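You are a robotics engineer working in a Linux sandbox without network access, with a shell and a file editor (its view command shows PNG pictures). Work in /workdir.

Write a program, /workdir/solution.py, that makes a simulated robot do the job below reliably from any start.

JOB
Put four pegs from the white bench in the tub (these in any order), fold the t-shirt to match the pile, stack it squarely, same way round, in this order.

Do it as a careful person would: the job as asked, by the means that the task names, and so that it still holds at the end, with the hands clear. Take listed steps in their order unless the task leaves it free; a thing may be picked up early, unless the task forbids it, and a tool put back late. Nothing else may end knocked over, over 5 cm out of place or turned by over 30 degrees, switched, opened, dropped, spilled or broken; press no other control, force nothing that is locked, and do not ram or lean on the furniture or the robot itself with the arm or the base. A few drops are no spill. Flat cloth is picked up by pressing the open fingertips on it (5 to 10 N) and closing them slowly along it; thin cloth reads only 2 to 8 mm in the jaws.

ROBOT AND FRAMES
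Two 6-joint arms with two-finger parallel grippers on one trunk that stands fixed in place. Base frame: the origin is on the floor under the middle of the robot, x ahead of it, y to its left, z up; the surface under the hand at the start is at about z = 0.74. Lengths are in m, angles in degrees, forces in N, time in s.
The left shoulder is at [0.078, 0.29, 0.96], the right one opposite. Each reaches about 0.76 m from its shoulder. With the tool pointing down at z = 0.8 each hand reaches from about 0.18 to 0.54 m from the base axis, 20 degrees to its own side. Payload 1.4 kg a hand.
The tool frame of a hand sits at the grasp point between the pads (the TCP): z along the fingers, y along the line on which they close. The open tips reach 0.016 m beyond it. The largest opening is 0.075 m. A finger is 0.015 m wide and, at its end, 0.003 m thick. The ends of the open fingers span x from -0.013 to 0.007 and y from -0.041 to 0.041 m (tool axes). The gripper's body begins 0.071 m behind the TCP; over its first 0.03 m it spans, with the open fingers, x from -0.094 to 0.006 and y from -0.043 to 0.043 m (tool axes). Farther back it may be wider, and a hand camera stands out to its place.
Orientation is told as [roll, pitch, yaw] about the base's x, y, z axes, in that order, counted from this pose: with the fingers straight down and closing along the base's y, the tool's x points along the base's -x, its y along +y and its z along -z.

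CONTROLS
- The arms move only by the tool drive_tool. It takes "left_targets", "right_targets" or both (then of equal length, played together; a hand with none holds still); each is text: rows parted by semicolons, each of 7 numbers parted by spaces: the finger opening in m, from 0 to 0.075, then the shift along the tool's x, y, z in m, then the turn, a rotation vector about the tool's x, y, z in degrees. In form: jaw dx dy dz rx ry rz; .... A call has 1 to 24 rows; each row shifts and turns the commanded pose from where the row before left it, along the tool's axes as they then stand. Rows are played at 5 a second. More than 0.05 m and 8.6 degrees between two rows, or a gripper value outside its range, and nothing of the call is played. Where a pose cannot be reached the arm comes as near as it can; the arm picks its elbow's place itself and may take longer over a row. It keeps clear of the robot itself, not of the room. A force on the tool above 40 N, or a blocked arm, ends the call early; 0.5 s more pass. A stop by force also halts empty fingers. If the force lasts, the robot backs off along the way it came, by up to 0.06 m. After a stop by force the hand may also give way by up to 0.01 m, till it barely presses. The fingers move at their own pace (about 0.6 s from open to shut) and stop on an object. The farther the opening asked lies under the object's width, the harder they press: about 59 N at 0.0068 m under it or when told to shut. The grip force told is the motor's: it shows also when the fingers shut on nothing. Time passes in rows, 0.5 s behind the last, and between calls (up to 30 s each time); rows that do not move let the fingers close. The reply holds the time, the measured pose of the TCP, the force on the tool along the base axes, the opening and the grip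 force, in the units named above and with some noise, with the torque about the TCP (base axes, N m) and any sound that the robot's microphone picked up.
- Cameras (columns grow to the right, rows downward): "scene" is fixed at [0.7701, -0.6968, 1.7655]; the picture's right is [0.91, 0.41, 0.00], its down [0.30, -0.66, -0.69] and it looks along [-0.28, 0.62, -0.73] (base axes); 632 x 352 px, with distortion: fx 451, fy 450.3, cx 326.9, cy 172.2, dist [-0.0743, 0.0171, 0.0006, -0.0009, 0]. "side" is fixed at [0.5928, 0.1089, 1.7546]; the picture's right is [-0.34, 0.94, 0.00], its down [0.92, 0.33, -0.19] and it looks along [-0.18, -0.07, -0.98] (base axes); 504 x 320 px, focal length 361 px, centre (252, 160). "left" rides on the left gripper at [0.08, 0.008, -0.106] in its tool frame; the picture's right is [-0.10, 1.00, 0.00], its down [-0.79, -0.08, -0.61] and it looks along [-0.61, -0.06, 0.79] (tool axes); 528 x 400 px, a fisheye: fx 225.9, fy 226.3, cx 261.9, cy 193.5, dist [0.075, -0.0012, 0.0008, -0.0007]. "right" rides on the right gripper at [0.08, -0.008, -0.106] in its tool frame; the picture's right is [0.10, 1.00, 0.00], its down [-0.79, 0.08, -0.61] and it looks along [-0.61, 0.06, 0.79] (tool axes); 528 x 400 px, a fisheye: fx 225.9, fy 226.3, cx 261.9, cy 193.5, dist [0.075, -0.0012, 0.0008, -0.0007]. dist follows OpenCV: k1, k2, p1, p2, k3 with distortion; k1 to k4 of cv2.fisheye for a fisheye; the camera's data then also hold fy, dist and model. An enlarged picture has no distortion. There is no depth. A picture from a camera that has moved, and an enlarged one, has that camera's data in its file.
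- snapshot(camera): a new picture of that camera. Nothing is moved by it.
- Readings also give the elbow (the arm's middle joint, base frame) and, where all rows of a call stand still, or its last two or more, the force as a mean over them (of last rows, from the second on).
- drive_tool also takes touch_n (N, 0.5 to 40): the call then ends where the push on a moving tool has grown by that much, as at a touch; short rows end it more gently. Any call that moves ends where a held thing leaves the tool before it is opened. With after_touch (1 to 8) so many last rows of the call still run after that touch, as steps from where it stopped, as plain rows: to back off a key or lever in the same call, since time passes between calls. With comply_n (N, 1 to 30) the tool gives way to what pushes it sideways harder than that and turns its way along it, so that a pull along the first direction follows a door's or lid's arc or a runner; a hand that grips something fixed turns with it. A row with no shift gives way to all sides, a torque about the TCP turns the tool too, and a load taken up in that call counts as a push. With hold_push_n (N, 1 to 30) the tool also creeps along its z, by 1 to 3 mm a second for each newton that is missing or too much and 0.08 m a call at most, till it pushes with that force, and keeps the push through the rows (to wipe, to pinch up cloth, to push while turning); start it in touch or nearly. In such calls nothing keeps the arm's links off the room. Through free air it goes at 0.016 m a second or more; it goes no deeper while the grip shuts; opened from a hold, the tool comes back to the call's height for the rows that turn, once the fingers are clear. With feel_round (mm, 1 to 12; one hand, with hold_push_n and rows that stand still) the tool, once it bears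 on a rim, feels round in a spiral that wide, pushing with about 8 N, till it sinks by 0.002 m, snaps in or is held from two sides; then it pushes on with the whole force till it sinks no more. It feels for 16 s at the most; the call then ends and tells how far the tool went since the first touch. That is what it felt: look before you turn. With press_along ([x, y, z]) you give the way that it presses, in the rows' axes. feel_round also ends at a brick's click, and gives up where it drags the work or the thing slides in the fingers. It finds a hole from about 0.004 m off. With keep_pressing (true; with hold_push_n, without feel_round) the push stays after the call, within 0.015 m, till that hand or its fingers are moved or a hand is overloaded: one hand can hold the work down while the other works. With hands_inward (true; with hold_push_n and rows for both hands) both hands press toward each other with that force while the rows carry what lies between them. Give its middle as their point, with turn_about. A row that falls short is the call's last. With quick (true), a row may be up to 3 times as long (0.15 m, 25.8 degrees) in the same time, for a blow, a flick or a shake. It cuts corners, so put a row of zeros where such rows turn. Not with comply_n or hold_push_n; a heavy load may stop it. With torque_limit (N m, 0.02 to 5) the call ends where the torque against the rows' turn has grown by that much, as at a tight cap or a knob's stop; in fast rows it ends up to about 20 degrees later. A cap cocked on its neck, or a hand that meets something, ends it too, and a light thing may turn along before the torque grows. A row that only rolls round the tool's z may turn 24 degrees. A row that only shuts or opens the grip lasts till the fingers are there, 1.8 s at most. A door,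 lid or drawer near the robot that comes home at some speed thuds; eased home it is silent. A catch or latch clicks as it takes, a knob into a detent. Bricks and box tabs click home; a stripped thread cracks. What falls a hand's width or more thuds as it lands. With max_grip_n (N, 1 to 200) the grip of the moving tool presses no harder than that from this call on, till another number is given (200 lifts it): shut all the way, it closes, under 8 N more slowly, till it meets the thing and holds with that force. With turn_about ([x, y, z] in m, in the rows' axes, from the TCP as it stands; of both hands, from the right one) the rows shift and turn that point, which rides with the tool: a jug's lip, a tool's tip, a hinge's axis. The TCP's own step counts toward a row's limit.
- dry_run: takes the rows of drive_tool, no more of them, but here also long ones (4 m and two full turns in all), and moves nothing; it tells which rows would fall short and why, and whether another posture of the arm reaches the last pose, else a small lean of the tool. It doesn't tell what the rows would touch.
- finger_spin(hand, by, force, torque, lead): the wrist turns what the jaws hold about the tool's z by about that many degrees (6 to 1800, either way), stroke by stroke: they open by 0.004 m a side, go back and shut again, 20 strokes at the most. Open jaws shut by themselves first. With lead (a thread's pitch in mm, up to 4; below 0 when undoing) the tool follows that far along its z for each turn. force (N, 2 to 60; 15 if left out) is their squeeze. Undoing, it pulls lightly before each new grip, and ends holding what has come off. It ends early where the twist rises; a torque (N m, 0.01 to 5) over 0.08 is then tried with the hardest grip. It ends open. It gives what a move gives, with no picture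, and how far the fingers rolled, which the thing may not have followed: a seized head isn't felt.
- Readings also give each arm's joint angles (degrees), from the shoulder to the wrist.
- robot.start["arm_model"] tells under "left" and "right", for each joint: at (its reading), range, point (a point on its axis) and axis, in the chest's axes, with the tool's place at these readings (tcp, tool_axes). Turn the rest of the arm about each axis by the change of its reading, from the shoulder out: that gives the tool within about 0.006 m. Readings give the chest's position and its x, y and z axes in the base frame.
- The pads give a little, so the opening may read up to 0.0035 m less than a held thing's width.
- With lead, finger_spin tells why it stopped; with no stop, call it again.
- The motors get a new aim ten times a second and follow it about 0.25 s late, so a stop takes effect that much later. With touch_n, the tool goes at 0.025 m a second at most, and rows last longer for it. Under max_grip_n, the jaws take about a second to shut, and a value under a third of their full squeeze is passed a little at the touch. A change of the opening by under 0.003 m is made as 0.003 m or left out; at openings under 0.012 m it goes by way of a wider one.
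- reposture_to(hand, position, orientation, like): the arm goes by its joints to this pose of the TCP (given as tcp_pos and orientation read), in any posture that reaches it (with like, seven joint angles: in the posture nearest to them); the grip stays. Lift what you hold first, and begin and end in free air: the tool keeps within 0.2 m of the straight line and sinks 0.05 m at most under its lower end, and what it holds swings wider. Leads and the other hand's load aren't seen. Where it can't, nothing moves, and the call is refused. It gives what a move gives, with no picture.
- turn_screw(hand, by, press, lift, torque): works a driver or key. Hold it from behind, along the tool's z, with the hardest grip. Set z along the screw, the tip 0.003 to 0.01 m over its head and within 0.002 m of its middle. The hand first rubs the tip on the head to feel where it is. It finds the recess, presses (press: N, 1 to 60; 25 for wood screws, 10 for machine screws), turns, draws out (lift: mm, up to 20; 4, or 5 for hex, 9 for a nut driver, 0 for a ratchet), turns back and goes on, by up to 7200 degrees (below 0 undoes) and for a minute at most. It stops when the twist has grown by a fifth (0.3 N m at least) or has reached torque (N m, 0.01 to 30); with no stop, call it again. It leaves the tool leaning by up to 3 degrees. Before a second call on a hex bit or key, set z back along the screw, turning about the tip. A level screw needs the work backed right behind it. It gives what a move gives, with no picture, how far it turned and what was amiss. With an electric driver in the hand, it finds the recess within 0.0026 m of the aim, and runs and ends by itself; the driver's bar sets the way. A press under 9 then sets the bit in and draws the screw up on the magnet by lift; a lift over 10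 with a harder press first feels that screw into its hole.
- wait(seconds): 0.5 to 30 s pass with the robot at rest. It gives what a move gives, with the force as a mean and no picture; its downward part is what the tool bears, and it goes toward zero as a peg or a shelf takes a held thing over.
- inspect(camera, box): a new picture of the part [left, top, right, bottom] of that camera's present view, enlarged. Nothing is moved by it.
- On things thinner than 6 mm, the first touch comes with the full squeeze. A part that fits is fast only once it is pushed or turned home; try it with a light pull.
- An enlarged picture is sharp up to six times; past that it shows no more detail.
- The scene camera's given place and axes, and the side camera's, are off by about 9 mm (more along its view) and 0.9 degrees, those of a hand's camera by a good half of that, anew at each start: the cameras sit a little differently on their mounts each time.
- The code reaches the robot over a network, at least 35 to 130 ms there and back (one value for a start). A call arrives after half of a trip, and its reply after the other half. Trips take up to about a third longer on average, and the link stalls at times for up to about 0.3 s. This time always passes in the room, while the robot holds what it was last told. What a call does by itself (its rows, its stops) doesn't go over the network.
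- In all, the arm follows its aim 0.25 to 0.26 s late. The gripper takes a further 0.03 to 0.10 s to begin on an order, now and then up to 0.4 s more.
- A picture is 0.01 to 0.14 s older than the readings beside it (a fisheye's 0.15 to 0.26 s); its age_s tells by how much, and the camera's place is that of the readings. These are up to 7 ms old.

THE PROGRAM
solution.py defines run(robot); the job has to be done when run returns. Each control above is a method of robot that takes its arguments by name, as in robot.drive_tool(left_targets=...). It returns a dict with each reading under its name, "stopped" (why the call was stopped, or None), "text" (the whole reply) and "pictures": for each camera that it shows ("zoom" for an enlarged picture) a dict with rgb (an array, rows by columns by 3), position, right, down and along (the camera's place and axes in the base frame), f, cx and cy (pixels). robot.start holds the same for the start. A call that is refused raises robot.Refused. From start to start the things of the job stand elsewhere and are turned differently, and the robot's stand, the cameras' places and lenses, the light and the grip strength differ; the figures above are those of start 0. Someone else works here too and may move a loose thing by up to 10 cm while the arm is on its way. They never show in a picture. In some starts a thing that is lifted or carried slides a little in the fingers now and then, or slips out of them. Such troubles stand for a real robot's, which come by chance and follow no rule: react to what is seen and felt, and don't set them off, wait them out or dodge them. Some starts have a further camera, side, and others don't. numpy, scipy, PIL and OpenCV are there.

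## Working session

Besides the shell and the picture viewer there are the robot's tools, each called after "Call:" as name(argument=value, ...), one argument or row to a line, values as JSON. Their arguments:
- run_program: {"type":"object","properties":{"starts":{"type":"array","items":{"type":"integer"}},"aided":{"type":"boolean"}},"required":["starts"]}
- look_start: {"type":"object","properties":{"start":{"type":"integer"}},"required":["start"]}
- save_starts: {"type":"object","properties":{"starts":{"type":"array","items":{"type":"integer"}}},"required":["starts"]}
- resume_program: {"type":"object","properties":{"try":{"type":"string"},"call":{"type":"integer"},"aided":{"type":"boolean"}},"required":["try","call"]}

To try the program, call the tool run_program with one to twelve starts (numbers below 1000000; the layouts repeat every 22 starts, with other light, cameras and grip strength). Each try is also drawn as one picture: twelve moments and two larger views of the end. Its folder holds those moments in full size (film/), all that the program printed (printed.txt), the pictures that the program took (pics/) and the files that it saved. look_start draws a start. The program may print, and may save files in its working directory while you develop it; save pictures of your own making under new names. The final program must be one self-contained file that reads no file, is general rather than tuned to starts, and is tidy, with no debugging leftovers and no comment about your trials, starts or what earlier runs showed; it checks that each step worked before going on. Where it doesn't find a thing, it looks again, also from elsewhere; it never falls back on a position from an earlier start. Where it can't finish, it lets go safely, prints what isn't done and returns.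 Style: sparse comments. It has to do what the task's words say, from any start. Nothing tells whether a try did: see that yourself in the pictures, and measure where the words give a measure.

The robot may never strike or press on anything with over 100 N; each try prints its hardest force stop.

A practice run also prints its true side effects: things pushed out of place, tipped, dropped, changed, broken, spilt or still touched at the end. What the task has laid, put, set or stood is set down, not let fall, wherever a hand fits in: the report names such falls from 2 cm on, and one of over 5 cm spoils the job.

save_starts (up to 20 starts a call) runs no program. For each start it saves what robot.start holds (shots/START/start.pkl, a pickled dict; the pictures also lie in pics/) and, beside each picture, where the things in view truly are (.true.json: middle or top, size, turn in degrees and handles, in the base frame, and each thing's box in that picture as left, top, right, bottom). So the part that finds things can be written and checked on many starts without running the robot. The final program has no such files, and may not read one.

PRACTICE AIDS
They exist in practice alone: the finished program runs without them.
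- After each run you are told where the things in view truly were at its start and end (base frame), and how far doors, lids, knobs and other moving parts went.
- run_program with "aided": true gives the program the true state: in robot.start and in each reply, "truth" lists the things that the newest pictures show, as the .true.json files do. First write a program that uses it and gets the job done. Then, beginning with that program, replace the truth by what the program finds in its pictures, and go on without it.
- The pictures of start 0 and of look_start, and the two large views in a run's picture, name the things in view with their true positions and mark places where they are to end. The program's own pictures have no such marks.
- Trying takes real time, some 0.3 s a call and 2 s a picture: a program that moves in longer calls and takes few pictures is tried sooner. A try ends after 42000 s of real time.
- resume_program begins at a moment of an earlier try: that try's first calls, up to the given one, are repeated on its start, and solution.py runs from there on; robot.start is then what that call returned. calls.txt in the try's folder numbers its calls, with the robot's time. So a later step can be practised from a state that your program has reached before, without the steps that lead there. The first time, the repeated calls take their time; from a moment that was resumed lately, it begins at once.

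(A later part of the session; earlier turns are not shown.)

```bash
cd /workdir; cat src/a_kin.py src/b_cam.py src/c_body.py
```

```text
import contextlib
import itertools
from collections import namedtuple

import cv2
import numpy as np
from scipy import ndimage, optimize
from scipy.spatial import cKDTree
from scipy.spatial.transform import Rotation

HANDS = ("left", "right")
SIGN = {"left": 1.0, "right": -1.0}
OTHER = {"left": "right", "right": "left"}
UP = np.array([0.0, 0.0, 1.0])
DOWNWARD = np.diag([-1.0, 1.0, -1.0])
BENCH = 0.74
OPEN = 0.075
TIP = 0.016
JOINTS = [0, 1, 3, 4, 5, 6]
STRAIGHT = 12.0
STIFFNESS = np.array([75.0, 75, 75, 14, 14, 14])
HAND_BALLS = np.array([[-0.044, 0, -0.168, 0.036], [-0.048, 0, -0.11, 0.043],
                       [0.038, 0, -0.11, 0.012], [0.092, 0, -0.118, 0.02]])
FINGER_BALLS = np.array([[-0.078, 0.013, -0.063, 0.021], [-0.014, 0.013, -0.064, 0.021],
                         [-0.009, 0.005, -0.026, 0.014], [-0.003, 0.001, 0.005, 0.011]])


class Failure(Exception):
    """A step could not be done."""


# ---------------------------------------------------------------- geometry

def unit(v):
    v = np.asarray(v, float)
    return v / (np.linalg.norm(v, axis=-1, keepdims=True) + 1e-12)


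def norm(v):
    return np.linalg.norm(v, axis=-1)


def wrap(angle, period=360.0):
    return (angle + period / 2) % period - period / 2


def heading(v):
    v = np.asarray(v, float)
    return np.degrees(np.arctan2(v[..., 1], v[..., 0]))


def way(angle):
    return np.stack([np.cos(np.radians(angle)), np.sin(np.radians(angle))], -1)


def at(xy, z):
    xy = np.asarray(xy, float)
    return np.stack(np.broadcast_arrays(xy[..., 0], xy[..., 1], z), -1)


def turn(vector):
    vector = np.array(vector, float)
    return Rotation.from_rotvec(vector.reshape(-1, 3), degrees=True).as_matrix().reshape(vector.shape + (3,))


def turn_of(matrix):
    return Rotation.from_matrix(matrix).as_rotvec(degrees=True)


def apply(matrix, vector):
    return (matrix @ vector[..., None])[..., 0]


def facing(yaw, lean=0.0, toward=None):
    """Tool axes: fingers down, turned by yaw, then with the tips leant toward a heading."""
    yaw, lean, toward = np.broadcast_arrays(yaw, lean, yaw if toward is None else toward)
    return turn(at(way(toward - 90), 0) * lean[..., None]) @ turn(UP * yaw[..., None]) @ DOWNWARD


class Frame:
    """A place and a heading on the bench; its own axes run ahead and to the left."""

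    def __init__(self, origin, yaw):
        self.origin, self.yaw = np.array(origin[:2], float), float(wrap(yaw))
        self.axes = way([self.yaw, self.yaw + 90])

    def world(self, points):
        return np.asarray(points, float) @ self.axes + self.origin

    def local(self, points):
        return (np.asarray(points, float)[..., :2] - self.origin) @ self.axes.T


class Arm:
    """Kinematics of one arm, from the robot's arm model; all of it works on stacks of poses."""

    def __init__(self, hand, model, chest):
        self.hand = hand
        self.q0 = np.array(model["at"], float)[JOINTS]
        self.range = np.array(model["range"], float)[JOINTS]
        self.point = np.array(model["point"], float)[JOINTS] + chest
        self.axis = unit(np.array(model["axis"], float)[JOINTS])
        self.tcp0 = np.array(model["tcp"], float) + chest
        self.axes0 = Rotation.from_matrix(np.array(model["tool_axes"], float).T).as_matrix()
        p, a = self.point, self.axis
        along = np.linalg.lstsq(np.c_[a[4], -a[5]], p[5] - p[4], rcond=None)[0][0]
        wrist = p[4] = p[4] + along * a[4]
        self.base = p[0][:2]
        self.offset = self.axes0.T @ (self.tcp0 - wrist)
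        self.shoulder = np.array([norm(p[1][:2] - self.base), p[1][2]])
        self.links = [norm(p[2] - p[1]), norm(p[3] - p[2]), norm(wrist - p[3])]
        across = np.cross(UP, at(unit(wrist[:2] - self.base), 0))
        self.sense = np.sign([a[0][2], 1, 1, 1, a[4] @ np.cross(wrist - p[3], across), a[5] @ self.axes0[:, 2]])
        upper, fore, _ = self.links
        self.longest = np.sqrt(upper ** 2 + fore ** 2 + 2 * upper * fore * np.cos(np.radians(STRAIGHT)))
        self.zero = self.bias = np.zeros(6)
        self.zero = self.q0 - self.solve(self.tcp0, self.axes0)[0]
        knee = p[2] + 0.035 * unit(p[3] - p[2]) + 0.04 * np.cross(unit(p[3] - p[2]), across)
        self.flesh = {1: np.c_[np.linspace(p[1], p[2], 5)[1:], [0.048, 0.048, 0.048, 0.058]],
                      2: np.c_[np.linspace(knee, p[3], 6), [0.084, 0.055, 0.044, 0.042, 0.046, 0.051]],
                      3: np.c_[[wrist + 0.068 * a[4] * self.sense[4]], [0.044]]}

    def chain(self, q):
        """The rotation and shift that each joint's link has made since the start."""
        rot, shift = np.eye(3), np.zeros(3)
        steps = turn(self.axis * (np.asarray(q) + self.bias - self.q0)[..., None])
        for point, step in zip(self.point, np.moveaxis(steps, -3, 0)):
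            rot, shift = rot @ step, apply(rot, point - step @ point) + shift
            yield rot, shift

    def forward(self, q):
        rot, shift = list(self.chain(q))[-1]
        return rot @ self.tcp0 + shift, rot @ self.axes0

    def balls(self, q, jaw=OPEN):
        """Balls (x, y, z, radius) that cover the arm; the last four are the fingers' ends."""
        links = list(self.chain(q))
        finger = FINGER_BALLS + [0, jaw / 2, 0, 0]
        hand = np.vstack([HAND_BALLS, np.stack([finger, finger * [1, -1, 1, 1]], 1).reshape(-1, 4)])
        parts = {**self.flesh, 5: np.c_[self.tcp0 + hand[:, :3] @ self.axes0.T, hand[:, 3]]}
        centres = np.concatenate([part[:, :3] @ np.swapaxes(links[i][0], -1, -2) + links[i][1][..., None, :]
                                  for i, part in parts.items()], -2)
        radii = np.concatenate([part[:, 3:] for part in parts.values()])
        return np.concatenate([centres, radii + 0 * centres[..., :1]], -1)

    def solve(self, pos, axes):
        """Joint readings for a pose, and the room (degrees) that each joint has left."""
        wrist = pos - axes @ self.offset
        flat = wrist[..., :2] - self.base
        radius = norm(flat) + 1e-9
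        c, s = flat[..., 0] / radius, flat[..., 1] / radius
        x, z = ((c * v[..., 0] + s * v[..., 1], c * v[..., 1] - s * v[..., 0], v[..., 2])
                for v in (axes[..., 0], axes[..., 2]))
        pitch, side = np.arctan2(z[0], -z[2]), np.arcsin(np.clip(z[1], -1, 1))
        cp, sp = np.sin(pitch), np.cos(pitch)
        roll = np.arctan2(x[0] * z[1] * cp + x[1] * (z[2] * sp - z[0] * cp) - x[2] * z[1] * sp,
                          x[0] * sp + x[2] * cp)
        upper, fore, last = self.links
        r, h = radius - last * cp - self.shoulder[0], wrist[..., 2] + last * sp - self.shoulder[1]
        cos_bend = (r * r + h * h - upper ** 2 - fore ** 2) / (2 * upper * fore)
        bend = np.arccos(np.clip(cos_bend, -1, np.cos(np.radians(STRAIGHT - 2))))
        first = -np.arctan2(h, r) - np.arctan2(fore * np.sin(bend), upper + fore * np.cos(bend))
        raw = np.degrees(np.stack([np.arctan2(s, c), first, bend, np.pi / 2 - pitch - first - bend, side, roll], -1))
        middle = self.range.mean(1)
        q = middle + wrap(self.zero + self.sense * raw - self.bias - middle)
        room = np.minimum(q - self.range[:, 0], self.range[:, 1] - q)
        room[..., 2] = np.minimum(2 + 500 * (self.longest - np.hypot(r, h)), self.range[2, 1] - q[..., 2])
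        return q, room

    def outreach(self, q):
        """How far the wrist is ahead of the axis of the first joint."""
        pitches = np.cumsum(np.radians(q + self.bias - self.zero)[..., 1:4], -1)
        return self.shoulder[0] + np.cos(pitches) @ self.links

    def pressing(self, q):
        """By how much the joints' aims must lead them for the fingertips to press down with one newton."""
        pos, axes = self.forward(q)
        levers = [np.cross(rot @ axis, pos + TIP * axes[:, 2] - rot @ point - shift)[2]
                  for axis, point, (rot, shift) in zip(self.axis, self.point, self.chain(q))]
        return np.degrees(-np.array(levers) / STIFFNESS)

    def bearing(self, xy):
        return heading(np.asarray(xy)[..., :2] - self.base)
# ---------------------------------------------------------------- cameras

class View:
    """One picture with its lens and its (correctable) pose."""

    def __init__(self, picture, name):
        self.name = name
        self.rgb = np.ascontiguousarray(picture["rgb"], np.uint8)
        self.pos = np.array(picture["position"], float)
        axes = np.array([picture["right"], picture["down"], picture["along"]], float).T
        self.axes = Rotation.from_matrix(axes).as_matrix()
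        self.focal = np.array([picture["f"], picture.get("fy", picture["f"])], float)
        self.centre = np.array([picture["cx"], picture["cy"]], float) - 0.5
        self.model = picture.get("model")
        self.dist = np.array(picture.get("dist", np.zeros(5)), float)
        self.size = np.array(self.rgb.shape[1::-1])

    def _bend(self, xy):
        k, r2 = self.dist, (xy ** 2).sum(-1, keepdims=True)
        x, y = xy[..., :1], xy[..., 1:]
        shear = np.concatenate([2 * k[2] * x * y + k[3] * (r2 + 2 * x * x),
                                k[2] * (r2 + 2 * y * y) + 2 * k[3] * x * y], -1)
        return xy * (1 + r2 * (k[0] + r2 * (k[1] + r2 * k[4]))) + shear

    def _spread(self, angle):
        k, a2 = self.dist, angle ** 2
        return angle * (1 + a2 * (k[0] + a2 * (k[1] + a2 * (k[2] + a2 * k[3]))))

    def project(self, points):
        c = (np.asarray(points, float) - self.pos) @ self.axes
        if self.model == "fisheye":
            r = norm(c[..., :2])[..., None] + 1e-12
            angle = np.arctan2(r, c[..., 2:])
            xy, seen = c[..., :2] / r * self._spread(angle), angle < 1.05
        else:
            xy = c[..., :2] / np.maximum(c[..., 2:], 1e-6)
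            seen = norm(xy)[..., None] < 1.6
            xy = self._bend(np.clip(xy, -2, 2))
        return np.where(seen, xy * self.focal + self.centre, -1e4)

    def local_rays(self, pixels):
        goal = (np.asarray(pixels, float) - self.centre) / self.focal
        if self.model == "fisheye":
            r = norm(goal)[..., None] + 1e-12
            table = np.linspace(0, 1.5, 300)
            angle = np.interp(r, self._spread(table), table)
            return np.concatenate([goal / r * np.sin(angle), np.cos(angle)], -1)
        xy = goal.copy()
        for _ in range(10):
            xy += goal - self._bend(xy)
        return unit(np.concatenate([xy, np.ones_like(xy[..., :1])], -1))

    def ground(self, pixels, z=BENCH):
        rays = self.local_rays(pixels) @ self.axes.T
        return (self.pos + rays * ((z - self.pos[2]) / np.minimum(rays[..., 2], -1e-3))[..., None])[..., :2]

    def inside(self, pixels, border=0):
        return ((pixels >= border) & (pixels <= self.size - 1 - border)).all(-1)
# ---------------------------------------------------------------- motion

# How firmly a hand's yaw, lean and sideways tilt are held to the wish, per degree.
LOOSE = (0.004, 0.008, 0.008)
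LEVEL = (0.03, 0.02, 0.6)
SQUARE = (0.1, 0.02, 0.3)
SUPPLE = (0.04, 0.025, 0.025)
STIFF = (0.2, 0.1, 0.1)
RIGID = (0.6, 0.6, 0.6)
PARK = np.array([26.0, -32, 66, 83, 70, 83])
TRUNK_HALF = np.array([0.125, 0.38])
TRUNK_TOP = 0.884
TRUNK_MARGIN = np.repeat([0.016, 0.032, 0.045, 0.032], [11, 3, 1, 8])

# A place for the fingertips, with the yaw and slant wished there and the tie to the station before.
Station = namedtuple("Station", "tip yaw firm tie slant", defaults=(LOOSE, SUPPLE, (0, 0)))
Plan = namedtuple("Plan", "cost poses")
Row = namedtuple("Row", "pos axes jaw press", defaults=(0,))


def tool_axes(angles):
    yaw, lean, tilt = np.moveaxis(np.asarray(angles, float), -1, 0)
    return turn(UP * yaw[..., None]) @ turn(np.stack([tilt, -lean, 0 * yaw], -1)) @ DOWNWARD


def tip_of(pose):
    return pose[0] + TIP * pose[1][:, 2]


def yaw_of(pose):
    return heading(pose[1][:, 1]) - 90


def apart(a, b):
    """For each ball of a, its gap to the nearest ball of b."""
    p, q = a[..., :3], np.swapaxes(b[..., :3], -1, -2)
    squares = (p * p).sum(-1)[..., None] + (q * q).sum(-2)[..., None, :] - 2 * p @ q
    return (np.sqrt(np.maximum(squares, 0)) - b[..., None, :, 3]).min(-1) - a[..., 3]


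def strain_of(slack, softness):
    """Grows smoothly as a limit is neared."""
    excess = (2 - slack) / softness
    return 0.6 * (np.log1p(np.exp(np.clip(excess, -12, 12))) + np.maximum(excess - 12, 0))


class Room:
    """What the arms have to keep clear of: the bench, the wall on the left, and upright boxes."""

    def __init__(self):
        self.wall = 0.47
        self.boxes = {"trunk": (Frame((0, 0), 0), TRUNK_HALF, TRUNK_TOP - 0.046, TRUNK_TOP),
                      "post": (Frame((0, 0), 0), (0.04, 0.04), 0.9, 2.0)}

    def clearance(self, balls, caution):
        x, y, z, radius = np.moveaxis(balls, -1, 0)
        pressed_in = np.maximum(BENCH - (z - radius)[..., -2:].min(-1, keepdims=True), 0)
        gap = np.minimum(z + pressed_in - BENCH, self.wall - y)
        for name, (frame, half, low, high) in self.boxes.items():
            (c, s), dx, dy = frame.axes[0], x - frame.origin[0], y - frame.origin[1]
            off = np.array([abs(c * dx + s * dy) - half[0], abs(c * dy - s * dx) - half[1],
                            np.maximum(low - z, z - high)])
            margin = TRUNK_MARGIN + caution if name == "trunk" else 0
            gap = np.minimum(gap, np.sqrt((np.maximum(off, 0) ** 2).sum(0)) + np.minimum(off.max(0), 0) - margin)
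        return gap - radius


class Body:
    """The two arms: where they truly are, and how they can get to other places."""

    def __init__(self, robot):
        self.robot = robot
        self.now = robot.start
        self.room = Room()
        chest = np.array(self.now["chest position"], float)
        self.arm, self.model = ({h: Arm(h, self.now["arm_model"][h], chest) for h in HANDS} for _ in range(2))
        self.order = {h: self.reading(h) for h in HANDS}
        self.row = {h: Row(*self.pose(h), OPEN) for h in HANDS}
        self.aim = {h: self.joints(h) for h in HANDS}
        self.picked_at = dict(self.row)
        self.unsure, self.caution, self.urge = set(), 0.0, 0.0

    def reading(self, hand):
        angles = self.now[hand + "_orientation"]
        return (np.array(self.now[hand + "_tcp_pos"], float),
                Rotation.from_euler("xyz", angles, degrees=True).as_matrix() @ DOWNWARD)

    def joints(self, hand):
        return self.model[hand].solve(*self.reading(hand))[0]

    def pose(self, hand):
        return self.arm[hand].forward(self.joints(hand))

    def tip(self, hand):
        return tip_of(self.pose(hand))

    def width(self, hand):
        return self.now[hand + "_gripper_width"]

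    def force(self, hand):
        return np.array(self.now[hand + "_contact_force"], float)

    def gaps(self, joints, jaws):
        """For each arm named, the room that its balls leave to the other arm and to the things around."""
        balls = {h: self.arm[h].balls(joints[h] if h in joints else PARK, jaws[h]) for h in HANDS}
< truncated 95 characters >n)) for h in joints}

    def slack(self, hands, tips, angles, jaw):
        """How far these poses are from every limit; one unit is a degree or 2 mm."""
        axes = tool_axes(angles)
        solved = {h: self.arm[h].solve(tips[:, i] - TIP * axes[..., i, :, 2], axes[..., i, :, :])
                  for i, h in enumerate(hands)}
        parts = [room - 3 for _, room in solved.values()]
        for other, around in self.gaps({h: q for h, (q, _) in solved.items()}, dict.fromkeys(HANDS, jaw)).values():
            parts += [(other[..., :-4] - 0.016 - self.caution) * 500, (around[..., :-4] - 0.005) * 500]
        return np.concatenate(parts, -1)

    def first_guesses(self, hand, stations, flips):
        """Wished and trial angles of one hand, for each way round that it may be turned."""
        arm, tips = self.arm[hand], np.array([s.tip for s in stations])
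        out, leans = arm.bearing(tips), np.arange(5.0, 110, 5)[:, None]
        for flip in flips:
            yaw = np.array([s.yaw for s in stations], float)
            off = wrap((yaw - out).mean() + flip)
            yaw += off - (yaw - out).mean()
            if abs(off) < 125 or len(flips) == 1:
                start = out + np.clip(yaw - out, -100, 100)
                trial = np.dstack([start + 0 * leans, leans[..., None] * way(out - start)])
                axes = tool_axes(trial)
                room = arm.solve(tips - TIP * axes[..., 2], axes)[1].min(-1)
                slants = [Frame((0, 0), angle).local(s.slant) for angle, s in zip(yaw, stations)]
                yield np.c_[yaw, slants], trial[np.minimum(room, 7).argmax(0), np.arange(len(yaw))]

    def plan(self, paths, jaw=0.05, flips=(0, 180)):
        """Poses through the stations of each hand, the other being parked; None if there are none."""
        hands = list(paths)
        tips, firm, tie = (np.stack([[s[k] for s in paths[h]] for h in hands], 1).astype(float) for k in (0, 2, 3))
        if max(norm(tips[:, i, :2] - self.arm[h].base).max() for i, h in enumerate(hands)) > 0.76:
            return None
        guesses = list(itertools.product(*(self.first_guesses(h, paths[h], flips) for h in hands)))
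        count, size = len(tips), 3 * len(hands)
        wish, x = np.array(guesses).transpose(2, 0, 3, 1, 4).reshape(2, -1, count * size)
        steps = tie.reshape(-1, 1)[size:] * (np.eye(count * size)[size:] - np.eye(count * size)[:-size])
        spring = np.diag(firm.ravel() ** 2) + steps.T @ steps
        nudges = np.vstack([np.zeros(size), 0.1 * np.eye(size)]).reshape(-1, 1, 1, len(hands), 3)
        best, lowest = None, np.full(len(x), np.inf)
        for stride in np.geomspace(22, 1.5, 20):
            slack = self.slack(hands, tips, x.reshape(-1, count, len(hands), 3) + nudges, jaw)
            strain = strain_of(slack, max(stride / 4, 1))
            pull = (x - wish) @ spring
            cost = (pull * (x - wish)).sum(1) + (strain_of(slack[0], 1) ** 2).sum((1, 2))
            for k in np.flatnonzero(slack[0].min((1, 2)) > -0.5):
                if best is None or cost[k] < best[0]:
                    best = cost[k], x[k].copy()
            slope = (strain[1:] - strain[0]).transpose(1, 2, 0, 3) / 0.1
            matrix = np.tile(spring + 2e-4 * np.eye(count * size), (len(x), 1, 1))
            for k in range(count):
                part = slice(k * size, (k + 1) * size)
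                matrix[:, part, part] += slope[:, k] @ np.swapaxes(slope[:, k], 1, 2)
            step = np.linalg.solve(matrix, (pull + apply(slope, strain[0]).reshape(len(x), -1))[..., None])[..., 0]
            x = x - step * np.minimum(1, stride / (abs(step).max(1, keepdims=True) + 1e-9))
            lowest = np.minimum(lowest, cost)
            going = (abs(step).max(1) > 0.7) & ((stride > 10) | (lowest < 3 * (best[0] if best else 100) + 5))
            x, wish, lowest = x[going], wish[going], lowest[going]
            if not len(x):
                break
        if best is None or best[0] > 150:
            return None
        axes = tool_axes(best[1].reshape(count, -1, 3))
        return Plan(best[0], {h: list(zip(tips[:, i] - TIP * axes[:, i, :, 2], axes[:, i]))
                              for i, h in enumerate(hands)})

    def drive(self, rows, **options):
        """One call with rows for one hand or both; tells whether all of them ran."""
        for hand, path in rows.items():
            arm, text = self.arm[hand], []
            aims = arm.solve(np.array([row.pos for row in path]), np.array([row.axes for row in path]))[0]
            aims = np.clip(aims, arm.range[:, 0] + 1, arm.range[:, 1] - 1)
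            leads = [row.press * arm.pressing(q) if row.press else 0 * q for row, q in zip(path, aims)]
            for pos, axes, row in zip(*self.model[hand].forward(aims + leads), path):
                last_pos, last_axes = self.order[hand]
                shift, spin = last_axes.T @ (pos - last_pos), turn_of(last_axes.T @ axes)
                if norm(shift) > 0.0499 or norm(spin) > 8.55:
                    options["quick"] = True
                if self.row[hand].jaw and not row.jaw:
                    self.picked_at[hand] = row
                self.order[hand], self.row[hand] = (pos, axes), row
                text.append(" ".join("%.5f" % v for v in (row.jaw, *shift, *spin)))
            self.aim[hand] = aims[-1]
            _S[hand] = aims  #DEV
            options[hand + "_targets"] = "; ".join(text)
        self.now = self.robot.drive_tool(**options)
        short = "out of reach" in self.now["text"]
        if short:
            self.unsure |= set(rows)
            self.caution = min(self.caution + 0.003 * ("would meet" in self.now["text"]), 0.009)
        if self.now["stopped"] or short:
            log("cut", [(h, self.joints(h), self.arm[h].bias, len(_S[h]), _S[h].round(1).tolist()) for h in rows])  #DEV
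            for hand in rows:
                self.stand(hand, self.reading(hand))
            return False
        return True

    def stand(self, hand, pose):
        self.order[hand], self.aim[hand] = pose, self.model[hand].solve(*pose)[0]
        shut = self.now[hand + "_grasp_force"] > 10 and self.width(hand) < 0.025
        self.row[hand] = self.row[hand]._replace(jaw=0 if shut else np.clip(self.width(hand), 0.004, OPEN), press=0)

    def let_go(self):
        """Sets down whatever the hands hold, opens them and draws them clear."""
        holding = [h for h in HANDS if not self.row[h].jaw and self.width(h) > 0.0008]
        if any(self.pose(h)[0][2] > self.picked_at[h].pos[2] + 0.095 for h in holding):
            middle = len(holding) > 1 and self.plan({h: [Station([0.4, 0.11 * SIGN[h], BENCH + 0.05], 0)] for h in HANDS})
            back = Plan(0, {h: [(self.picked_at[h].pos + 0.05 * UP, self.picked_at[h].axes)] for h in holding})
            with contextlib.suppress(Failure):
                Move(self).begin(middle or back).attempt()
        move = Move(self).press(holding, 0)
        move.follow({h: [(at(move.last(h).pos, self.picked_at[h].pos[2] + 0.004), move.last(h).axes)] for h in holding}) \
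            .attempt(touch_n=12)
        low = [h for h in HANDS if self.tip(h)[2] < BENCH + 0.12 or not self.row[h].jaw]
        move = Move(self).press(low, 0).grip(low, 0.03).pause(2)
        move.follow({h: [(pos + [np.clip(0.4 - pos[0], -0.02, 0.03), 0, 0.08], axes)]
                     for h in low for pos, axes, _, _ in [move.last(h)]}, 0.2).attempt(max_grip_n=200)

    def park(self):
        """Takes both hands up and back, where they hide nothing and see the whole bench."""
        for _ in range(3):
            with contextlib.suppress(Failure):
                if Move(self).park().attempt():
                    break
        else:
            self.unsure = set(HANDS)
        for hand in sorted(self.unsure):
            pos, axes = self.model[hand].forward(PARK)
            angles = Rotation.from_matrix(axes @ DOWNWARD).as_euler("xyz", degrees=True)
            self.now = self.robot.reposture_to(hand=hand, position=pos.tolist(), orientation=angles.tolist(),
                                               like=np.insert(PARK, 2, 0).tolist())
            self.stand(hand, self.reading(hand) if self.now["stopped"] else (pos, axes))
            self.unsure.remove(hand)


class Move:
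    """Collects the rows of a movement of one hand or both, and plays them."""

    def __init__(self, body):
        self.body = body
        self.rows = {h: [Row(*body.arm[h].forward(body.aim[h]), *body.row[h][2:])] for h in HANDS}
        self.moving = set()

    def last(self, hand):
        return self.rows[hand][-1]

    def add(self, rows):
        self.moving |= set(rows)
        count = max(map(len, rows.values()), default=0)
        for hand in HANDS:
            self.rows[hand] += rows.get(hand, [self.last(hand)] * count)
        return self

    def follow(self, paths, speed=0.25, jaw=None):
        """Straight lines through the poses of each hand, kept in step; the fingers go to an opening meanwhile."""
        if not paths:
            return self
        first = {h: self.last(h) for h in paths}
        pos, axes = ({h: np.array([p[k] for p in [first[h], *path]]) for h, path in paths.items()} for k in (0, 1))
        spins = {h: turn_of(np.swapaxes(a[:-1], 1, 2) @ a[1:]) for h, a in axes.items()}
        opening = {h: 0 if jaw is None else jaw - first[h].jaw for h in paths}
        effort = np.max([np.maximum(np.maximum(norm(np.diff(pos[h], axis=0)), abs(opening[h]) / 2) * 5 / speed,
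                                    norm(spins[h]) / min(8 + 40 * speed, 24)) for h in paths], 0)
        done = np.r_[0, np.cumsum(effort + 1e-9)]
        shares = np.linspace(0, 1, max(int(done[-1] + 0.97), 1) + 1)[1:]
        marks = np.interp(shares * done[-1], done, np.arange(len(done)))
        legs = np.minimum(marks.astype(int), len(effort) - 1)
        return self.add({h: [Row(pos[h][k] + part * (pos[h][k + 1] - pos[h][k]), axes[h][k] @ turn(part * spins[h][k]),
                                 first[h].jaw + share * opening[h], first[h].press)
                             for k, part, share in zip(legs, marks - legs, shares)] for h in paths})

    def take(self, plan, first, last=None, speed=0.25, jaw=None):
        """Follows a plan from one of its stations to another."""
        last = first if last is None else last
        return self.follow({h: p[first:last + 1 or None] for h, p in plan.poses.items()}, speed, jaw)

    def grip(self, hands, jaw, rows=1):
        """Works the fingers over so many rows; the slight jiggle keeps these rows short."""
        shares = np.linspace(0, 1, rows + 1)[1:]
        return self.add({h: [Row(pos + UP * 2e-4 * (k % 2 - 0.5), axes, was + (jaw - was) * share, press)
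                             for k, share in enumerate(shares)] for h in hands for pos, axes, was, press in [self.last(h)]})

    def press(self, hands, force, rows=1):
        """Changes the force with which the fingertips bear on what is under them."""
        return self.add({h: [self.last(h)._replace(press=press) for press in np.linspace(self.last(h).press, force, rows + 1)[1:]]
                         for h in hands})

    def pause(self, rows):
        return self.add({h: [self.last(h)] * rows for h in self.moving})

    def swing(self, goals, jaws=()):
        """Takes the hands by their joints to these joint angles, bending round what is in the way."""
        body, share = self.body, np.linspace(0, 1, 21)[:, None]
        first = {h: body.arm[h].solve(*self.last(h)[:2])[0] for h in HANDS}
        jaws = {h: jaws[h] if h in jaws else self.last(h).jaw for h in HANDS}
        goals = {h: q for h, q in goals.items() if abs(q - first[h]).max() > 0.3 or jaws[h] != self.last(h).jaw}
        if not goals:
            return self
        dice, best = np.random.default_rng(0), (-np.inf, None)
        for sizes in (np.zeros(5), np.linspace(4, 20, 25), np.linspace(15, 45, 50)):
            ways, stagger = dict(first), np.resize([0, 0.25, -0.25, 0.5, -0.5], (len(sizes), 1, 1)) * (len(goals) - 1)
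            for h, goal in goals.items():
                done = np.clip((share - np.maximum(SIGN[h] * stagger, 0)) / (1 - abs(stagger)), 0, 1)
                bulge = dice.normal([-0.2, -0.5, 0, -0.2, 0, 0], [0.6, 0.4, 0.6, 0.6, 0.4, 0.4], (len(sizes), 1, 6))
                ways[h] = first[h] + (goal - first[h]) * done + bulge * sizes[:, None, None] * np.sin(np.pi * done)
                ways[h] = np.clip(ways[h], body.arm[h].range[:, 0] + [1, 1, 8, 1, 1, 1], body.arm[h].range[:, 1] - 1)
            gaps = body.gaps(ways, jaws)
            ahead = [body.arm[h].outreach(ways[h])[..., None] - 0.03 for h in goals]
            gaps = np.concatenate([gap for h in goals for gap in gaps[h]] + ahead, -1)
            grown = 0.1 * np.maximum(share - abs(stagger), 0)
            need = np.minimum(np.minimum(gaps[:, :1] + grown, gaps[:, -1:] + grown[:, ::-1]), 0.035)
            spare = np.minimum((gaps - need).min((1, 2)) + 0.012, 0)
            if spare.max() > best[0]:
                best = spare.max(), {h: ways[h][spare.argmax()] for h in goals}
            if best[0] >= 0:
                break
        if sizes[0] > 10: log("swing", best[0])  #DEV
        if best[0] < -0.02:
            raise Failure("there is no clear way for the arm")
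        effort = 1e-9
        for h, q in best[1].items():
            pos, axes = body.arm[h].forward(q)
            spins = turn_of(np.swapaxes(axes[:-1], 1, 2) @ axes[1:])
            effort = np.maximum(effort, np.max([norm(np.diff(pos, axis=0)) / 0.12, norm(spins) / 22,
                                                abs(np.diff(q, axis=0)).max(1) / 20], 0))
        done = np.r_[0, np.cumsum(effort)]
        pace = np.r_[0.6, np.ones(max(int(np.ceil(done[-1] - 1.5)), 0)), 0.65, 0.25]
        marks = np.cumsum(pace) * done[-1] / pace.sum()
        return self.add({h: [Row(*pose, jaws[h]) for pose in zip(*body.arm[h].forward(
            np.array([np.interp(marks, done, column) for column in q.T]).T))] for h, q in best[1].items()})

    def begin(self, plan, jaw=None, station=0):
        """Swings to a station of a plan, and parks the hand that has no part in it."""
        return self.swing({h: self.body.arm[h].solve(*plan.poses[h][station])[0] if h in plan.poses else PARK
                           for h in HANDS}, {h: jaw for h in plan.poses if jaw is not None})

    def park(self):
        return self.swing(dict.fromkeys(HANDS, PARK), {h: 0.015 for h in HANDS if self.last(h).jaw}).pause(1)

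    def attempt(self, **options):
        count = len(self.rows["left"]) - 1
        return not count or all(self.body.drive({h: [self.rows[h][k] for k in part] for h in self.moving}, **options)
                                for part in np.array_split(np.arange(1, count + 1), -(-count // 24)))

    def play(self, **options):
        if not self.attempt(**options):
            raise Failure("a movement was stopped (%s)" % (self.body.now["stopped"] or "out of reach"))
```

```bash
cd /workdir; cat src/d_see.py
```

```text
# ---------------------------------------------------------------- seeing

COLOURS = {
    "cloth": lambda r, g, b: (g > 1.3 * r + 0.015) & (b > 1.2 * r) & (g > 0.78 * b),
    "red": lambda r, g, b: (r > 1.55 * g + 0.03) & (r > 1.5 * b) & (g - b < 0.33 * (r - g)),
    "yellow": lambda r, g, b: (b < 0.58 * g - 0.012) & (g > 0.62 * r) & (r > 0.95 * g),
    "ochre": lambda r, g, b: (b < 0.8 * g - 0.012) & (r > 0.92 * g) & (r < 1.3 * g) & (g > 0.35),
    "floor": lambda r, g, b: (r > 1.2 * g + 0.01) & (g > 1.12 * b),
    "white": lambda r, g, b: (g > 0.4) & (r < 1.2 * g) & (g < 1.15 * r) & (g < 1.3 * b) & (b < 1.2 * g),
}
MARK_HEIGHT = {"peg": BENCH + 0.008, "tub": BENCH + 0.028, "print": BENCH + 0.04}

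Mark = namedtuple("Mark", "kind frame ray")
Outline = namedtuple("Outline", "points normals")
Match = namedtuple("Match", "score frame found")


class Grid:
    """A metric raster over a part of the bench."""

    def __init__(self, low, high, step):
        self.low, self.step = np.array(low, float), step
        self.xy = np.dstack(np.meshgrid(*(np.arange(a, b, step) for a, b in zip(low, high)), indexing="ij"))

    def sample(self, image, points):
        cells = np.moveaxis((np.asarray(points) - self.low) / self.step, -1, 0)
        return ndimage.map_coordinates(image.astype(np.float32), cells.reshape(2, -1), order=1).reshape(cells.shape[1:])

    def within(self, frame, half):
        return (abs(frame.local(self.xy)) < half).all(-1)

    def blobs(self, mask, least):
        """The connected parts of a mask that have at least this area, the largest first."""
        _, labels, stats, _ = cv2.connectedComponentsWithStats(mask.astype(np.uint8))
        areas = stats[:, cv2.CC_STAT_AREA] * self.step ** 2
        return [labels == k for k in np.argsort(-areas) if k and areas[k] >= least]

    def outline(self, mask):
        rings = cv2.findContours(mask.astype(np.uint8), cv2.RETR_EXTERNAL, cv2.CHAIN_APPROX_NONE)[0]
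        ring = self.low + max(rings, key=len)[:, 0, ::-1] * self.step
        points, normals = outline_of(ndimage.gaussian_filter1d(ring, 1, axis=0, mode="wrap"))
        return Outline(points + normals * self.step / 2, normals)


def morph(mask, operation, cells):
    disc = cv2.getStructuringElement(cv2.MORPH_ELLIPSE, (2 * cells + 1,) * 2)
    return cv2.morphologyEx(mask.astype(np.uint8), operation, disc) > 0


def filled(mask, convex=False):
    solid = np.zeros(mask.shape, np.uint8)
    for ring in cv2.findContours(mask.astype(np.uint8), cv2.RETR_EXTERNAL, cv2.CHAIN_APPROX_SIMPLE)[0]:
        cv2.fillPoly(solid, [cv2.convexHull(ring) if convex else ring], 1)
    return solid > 0


def box_of(points):
    """The least rectangle round the points: a frame along its length, and its size."""
    centre, size, angle = cv2.minAreaRect(np.float32(points))
    return Frame(centre, angle + 90 * (size[0] < size[1])), np.sort(size)[::-1]


def corners_of(half):
    return np.array([[1, 1], [-1, 1], [-1, -1], [1, -1]]) * half


def outline_of(polygon):
    """Points a centimetre apart along a closed line, anticlockwise, with outward normals."""
    ring = np.vstack([polygon, polygon[:1]])
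    if cv2.contourArea(np.float32(ring), True) < 0:
        ring = ring[::-1]
    along = np.r_[0, np.cumsum(norm(np.diff(ring, axis=0)))]
    marks = np.linspace(0, along[-1], max(int(along[-1] / 0.01), 4), endpoint=False)
    points = np.c_[np.interp(marks, along, ring[:, 0]), np.interp(marks, along, ring[:, 1])]
    return Outline(points, way(heading(np.roll(points, -1, 0) - np.roll(points, 1, 0)) - 90))


def settle(outline, shape, frame):
    """Slides a shape onto those stretches of an outline that nearly agree with it."""
    tree = cKDTree(np.c_[shape.points, 0.02 * shape.normals])
    for reach in (0.03, 0.022, 0.016, 0.014, 0.014):
        points = frame.local(outline.points)
        gap, near = tree.query(np.c_[points, 0.02 * outline.normals @ frame.axes.T])
        normals, weight = shape.normals[near], np.maximum(1 - (gap / reach) ** 2, 0)
        slope = np.c_[normals, points[:, 0] * normals[:, 1] - points[:, 1] * normals[:, 0]] * weight[:, None]
        miss = ((points - shape.points[near]) * normals).sum(1)
        step = np.linalg.solve(slope.T @ slope + np.diag([0.3, 0.3, 0.01]), slope.T @ (miss * weight))
        frame = Frame(frame.world(step[:2]), frame.yaw + np.degrees(step[2]))
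    ring = np.float32(shape.points)
    beyond = sum(cv2.pointPolygonTest(ring, point, True) < -0.018 for point in points.tolist())
    seen = cKDTree(np.c_[points, 0.02 * outline.normals @ frame.axes.T]).query(tree.data)[0] < 0.017
    return Match(0.01 * (np.maximum(1 - (gap / 0.02) ** 2, 0).sum() - 0.5 * beyond), frame, seen)


def matches(outline, shape, count=8):
    """The best ways to lay a shape on an outline, by letting edges of like direction vote."""
    centre, middle = outline.points.mean(0), shape.points.mean(0)
    turns = np.round((heading(outline.normals)[:, None] - heading(shape.normals)) / 4).astype(int)
    turns = (turns[..., None] + np.arange(-2, 3)) % 90
    turned = np.array([Frame((0, 0), 4 * k).world(shape.points - middle) for k in range(90)])
    cells = (outline.points - centre)[:, None, None] - turned[turns, np.arange(len(shape.points))[:, None]]
    cells = np.round(cells / 0.01).astype(int) + 32
    keep = ((cells >= 0) & (cells < 64)).all(-1)
    votes = np.bincount((turns * 4096 + cells[..., 0] * 64 + cells[..., 1])[keep], minlength=90 * 4096)
    votes = cv2.blur(votes.reshape(-1, 64).astype(np.float32), (3, 3)).reshape(90, 64, 64)
    found = []
    for _ in range(count):
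        k, i, j = np.unravel_index(votes.argmax(), votes.shape)
        votes[np.arange(k - 3, k + 4) % 90, max(i - 5, 0):i + 6, max(j - 5, 0):j + 6] = 0
        guess = Frame(centre + 0.01 * np.array([i - 32, j - 32]), 4 * k)
        found.append(settle(outline, shape, Frame(guess.world(-middle), guess.yaw)))
    return sorted(found, key=lambda match: -match.score)


class Sight(View):
    """A picture together with the arms' posture, sorted into colours."""

    def __init__(self, picture, name, body):
        super().__init__(picture, name)
        self.joints, self.jaws = {h: body.joints(h) for h in HANDS}, {h: body.width(h) for h in HANDS}
        pos, axes = body.reading(name) if name in HANDS else (np.zeros(3), np.eye(3))
        self.mount = axes.T @ (self.pos - pos), axes.T @ self.axes
        self.seat = name, name in HANDS and abs(self.joints[name] - PARK).max() < 4
        self.masks = {}
        patch = self.project(at(Grid((0.3, -0.65), (0.8, 0.4), 0.02).xy, BENCH))
        patch = self.rgb[tuple(patch[self.inside(patch)].astype(int).T[::-1])]
        patch = patch if len(patch) > 20 else self.rgb[::8, ::8].reshape(-1, 3)
        white = np.median(patch[patch.min(1) >= np.percentile(patch.min(1), 80)], 0)
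        self.colour = np.moveaxis(self.rgb / np.float32(np.maximum(white, 1)), -1, 0)
        self.masks["clear"] = self.unhidden(body)

    def unhidden(self, body):
        """Where neither an arm nor the trunk is in the way."""
        clear = np.ones(self.rgb.shape[:2], np.float32)
        ring = way(np.arange(0, 360, 30))
        edge = outline_of(corners_of(TRUNK_HALF)).points
        shapes = [np.vstack([at(edge, TRUNK_TOP), at(edge, TRUNK_TOP - 0.04)])]
        for hand in HANDS:
            balls = body.arm[hand].balls(self.joints[hand], self.jaws[hand])
            if hand == self.name:
                pos, axes = body.reading(hand)
                side = np.array([[0.005, 0.022], [0.034, -0.05], [0.022, -0.1], [0, -0.15]]) + [self.jaws[hand] / 2, 0]
                edge = outline_of(np.vstack([side, side[::-1] * [-1, 1]])).points
                shapes.append(pos + 0.006 * axes[:, 0] + edge @ axes[:, 1:].T)
                balls = balls[:9]
            for ball in balls:
                ray = unit(ball[:3] - self.pos)
                across = unit(np.cross(ray, [0.6, 0.8, 0.01]))
                shapes.append(ball[:3] + (ball[3] + 0.015) * ring @ [across, np.cross(ray, across)])
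        for pixels in map(self.project, shapes):
            pixels = pixels[pixels[:, 0] > -9e3]
            if len(pixels) > 2:
                cv2.fillConvexPoly(clear, cv2.convexHull(np.int32(pixels)), 0)
        return clear

    def mask(self, colour):
        if colour not in self.masks:
            if colour == "garment":
                mask = filled(morph(self.mask("cloth"), cv2.MORPH_CLOSE, 1))
            elif colour == "tub":
                mask = filled(morph(self.mask("yellow"), cv2.MORPH_CLOSE, 2), convex=True)
            elif colour == "print":
                mask = self.mask("ochre") * filled(morph(self.mask("cloth"), cv2.MORPH_CLOSE, 2), convex=True)
            elif colour == "peg":
                mask = self.mask("red") > self.mask("tub")
            else:
                mask = COLOURS[colour](*self.colour)
            self.masks[colour] = mask.astype(np.float32)
        return self.masks[colour]

    def map(self, colours, grid, z):
        """These masks as they fall on the grid at height z."""
        pixels = self.project(at(grid.xy, z)).astype(np.float32)
        return [cv2.remap(self.mask(colour), pixels, None, cv2.INTER_LINEAR) for colour in colours]

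    def marks(self, kinds=tuple(MARK_HEIGHT)):
        """The pegs, the tub and the yellow of a shirt's print, where they are wholly in view."""
        found = []
        for kind in kinds:
            mask = morph(self.mask(kind), cv2.MORPH_CLOSE, 2).astype(np.uint8)
            for ring in cv2.findContours(mask, cv2.RETR_EXTERNAL, cv2.CHAIN_APPROX_NONE)[0]:
                ring = ring[:, 0]
                if len(ring) < 14 or not self.inside(ring, 2).all() or not self.mask("clear")[tuple(ring.T[::-1])].all():
                    continue
                hull = self.ground(cv2.convexHull(ring)[:, 0], MARK_HEIGHT[kind])
                box, (length, width) = box_of(hull)
                fits = {"peg": 0.05 < length < 0.115 and 0.007 < width < 0.048,
                        "tub": 0.11 < length < 0.22 and 0.085 < width < 0.19,
                        "print": 0.09 < length < 0.18 and 0.018 < width < 0.06}[kind]
                if fits and 0.1 < box.origin[0] < 0.9 and abs(box.origin[1]) < 0.8 \
                        and self.local_rays(ring)[:, 2].min() > 0.52:
                    mass = cv2.moments(np.float32(hull * 1000))
                    centre = np.array([mass["m10"], mass["m01"]]) / mass["m00"] / 1000
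                    yaw = heading([mass["mu20"] - mass["mu02"], 2 * mass["mu11"]]) / 2
                    found.append(Mark(kind, Frame(centre, yaw), unit(at(centre, MARK_HEIGHT[kind]) - self.pos) @ self.axes))
        return found


def footprint(sights, colour, grid, heights, unseen=0.0):
    """How surely each cell has the colour at all these heights; steep views count the most."""
    total, weights = unseen * 1e-6, 1e-6
    for sight in sights:
        shown, clear = np.min([sight.map((colour, "clear"), grid, z) for z in heights], 0)
        slant = ((grid.xy - sight.pos[:2]) ** 2).sum(-1) / (sight.pos[2] - BENCH) ** 2
        weight = (clear > 0.99) / (0.15 + slant)
        total, weights = total + shown * weight, weights + weight
    return total / weights


class Eyes:
    """Takes pictures, and works out from shared marks where the cameras and the hands truly are."""

    def __init__(self, body):
        self.body = body
        self.cameras = [name for name in ("side", "scene") + HANDS if name in body.now["pictures"]]
        self.errors, self.mounts = {}, {}

    def camera_pose(self, name, joints, mount, error):
        pos, axes = self.body.arm[name].forward(joints) if name in HANDS else (np.zeros(3), np.eye(3))
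        return pos + axes @ (mount[0] + error[3:]), axes @ mount[1] @ turn(error[:3])

    def correct(self, sight):
        error = self.errors.get(sight.seat, np.zeros(6))
        sight.pos, sight.axes = self.camera_pose(sight.name, sight.joints.get(sight.name), sight.mount, error)
        return sight

    def look(self, name):
        reply = self.body.robot.snapshot(camera=name)
        self.body.now = {**self.body.now, **reply}
        keep(name, self.body.now)  #DEV
        sight = Sight(reply["pictures"][name], name, self.body)
        self.mounts[name] = sight.mount
        return self.correct(sight)

    def overview(self):
        return [self.look(name) for name in self.cameras]

    def postures(self, hand, low, high, count):
        """Free postures of one arm with its hand inside a box, and where its camera is in each."""
        arm, dice = self.body.arm[hand], np.random.default_rng(0)
        pos = dice.uniform(low, high, (count, 3))
        out = arm.bearing(pos)
        axes = facing(out + dice.uniform(-100, 100, count), dice.uniform(0, 55, count), out + dice.normal(0, 25, count))
        joints, room = arm.solve(pos, axes)
        joints = joints[room.min(1) > 8]
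        joints = joints[np.minimum(*self.body.gaps({hand: joints}, dict.fromkeys(HANDS, OPEN))[hand]).min(1) > 0.045]
        return joints, *self.camera_pose(hand, joints, self.mounts[hand], np.zeros(6))

    def viewpoints(self, hand, marks, count):
        """Unlike working postures of one arm from which its camera sees many of the marks."""
        middle, half = np.array([0.45, 0.075 * SIGN[hand], 0.99]), np.array([0.2, 0.275, 0.11])
        joints, pos, axes = self.postures(hand, middle - half, middle + half, 1500)
        lines = (marks - pos[:, None]) @ axes
        x, y, z = np.moveaxis(unit(lines), -1, 0)
        worth = (((z > 0.66) & (y > -0.62) & (y < 0.5 * abs(x) - 0.28)) / np.sqrt(norm(lines))).sum(1) + 0.01
        chosen, novelty = [], np.full(len(joints), 90.0)
        for _ in range(count):
            chosen.append(joints[np.argmax(worth * novelty ** 2)])
            novelty = np.minimum(novelty, norm(joints - chosen[-1]))
        return sorted(chosen, key=lambda q: -q[5])

    def lookout(self, hand, point):
        """The posture from which a hand's camera sees all round a point, most steeply and closely."""
        joints, pos, axes = self.postures(hand, point + [-0.2, -0.2, 0.22], point + [0.2, 0.2, 0.42], 12000)
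        if not len(joints):
            raise Failure("the hand cannot get there to look")
        ring = at(point[:2] + 0.165 * way(np.arange(0, 360, 20)), point[2])
        x, y, _ = np.moveaxis(unit((ring - pos[:, None]) @ axes), -1, 0)
        hidden = np.max([-0.68 - y, y - 0.8 * abs(x) + 0.13, abs(x) - 0.8, 0 * x], (0, 2))
        return joints[np.argmin(3 * hidden + norm(pos[:, :2] - point[:2]) + 0.3 * pos[:, 2])]

    def pair_marks(self, sights, reach):
        """Tells which marks in these pictures are the same thing."""
        things, sightings = [], []
        for sight in sights:
            marks = sight.marks()
            shifts = [xy - m.frame.origin for m in marks for kind, xy in things if kind == m.kind]
            shifts = np.array([shift for shift in shifts if norm(shift) < reach] or [np.zeros(2)])
            agreement = np.maximum(0.035 - norm(shifts[:, None] - shifts), 0).sum(1)
            shift = shifts[np.argmax(agreement - 0.1 * norm(shifts))]
            for mark in marks:
                gaps = [norm(xy - mark.frame.origin - shift) + (kind != mark.kind) for kind, xy in things]
                number = int(np.argmin(gaps + [0.045]))
                if number == len(things):
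                    things.append((mark.kind, mark.frame.origin + shift))
                sightings.append((sight, number, mark.ray))
        return things, sightings

    def calibrate(self, sights):
        """Fits the joints' offsets, the cameras' seats and the marks' places to all sightings at once."""
        for reach in (0.1, 0.02):
            things, sightings = self.pair_marks(sights, reach)
            if len(sightings) < len(things) + 6:
                raise Failure("too few things are in view to calibrate on")
            groups = {}
            for sight, number, ray in sightings:
                groups.setdefault(sight.seat, []).append((sight, sight.joints.get(sight.name, 0), number, ray))
            groups = {seat: [np.array(column) for column in zip(*rows)] for seat, rows in groups.items()}
            places = np.array([at(xy, MARK_HEIGHT[kind]) for kind, xy in things])
            spread = np.concatenate([[1.0, 1.4, 1.6, 2.1, 1.4, 2.1] * 2]
                                    + [np.repeat([0.4, 0.003] if name in HANDS else [0.55, 0.007], 3) for name, _ in groups]
                                    + [[0.05, 0.05, 0.001 if kind == "peg" else 0.004] for kind, _ in things])

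            def misfit(x):
                bias, errors, shifts = np.split(x * spread, [12, 12 + 6 * len(groups)])
                self.errors = dict(zip(groups, errors.reshape(-1, 6)))
                for hand, offsets in zip(HANDS, bias.reshape(2, 6)):
                    self.body.arm[hand].bias = offsets
                parts = [x]
                for seat, (seen_in, joints, numbers, rays) in groups.items():
                    pos, axes = self.camera_pose(seat[0], joints, seen_in[0].mount, self.errors[seat])
                    lines = (places + shifts.reshape(-1, 3))[numbers] - pos
                    blur = np.array([0.001 if things[k][0] == "peg" else 0.003 for k in numbers])
                    miss = (unit(lines) - apply(axes, rays)) / np.hypot(0.002, blur / norm(lines))[:, None]
                    parts.append((miss / (1 + (miss ** 2).sum(1, keepdims=True) / 9) ** 0.35).ravel())
                return np.concatenate(parts)

            misfit(optimize.least_squares(misfit, np.zeros(len(spread)), max_nfev=60).x)
            for sight in sights:
                self.correct(sight)
```

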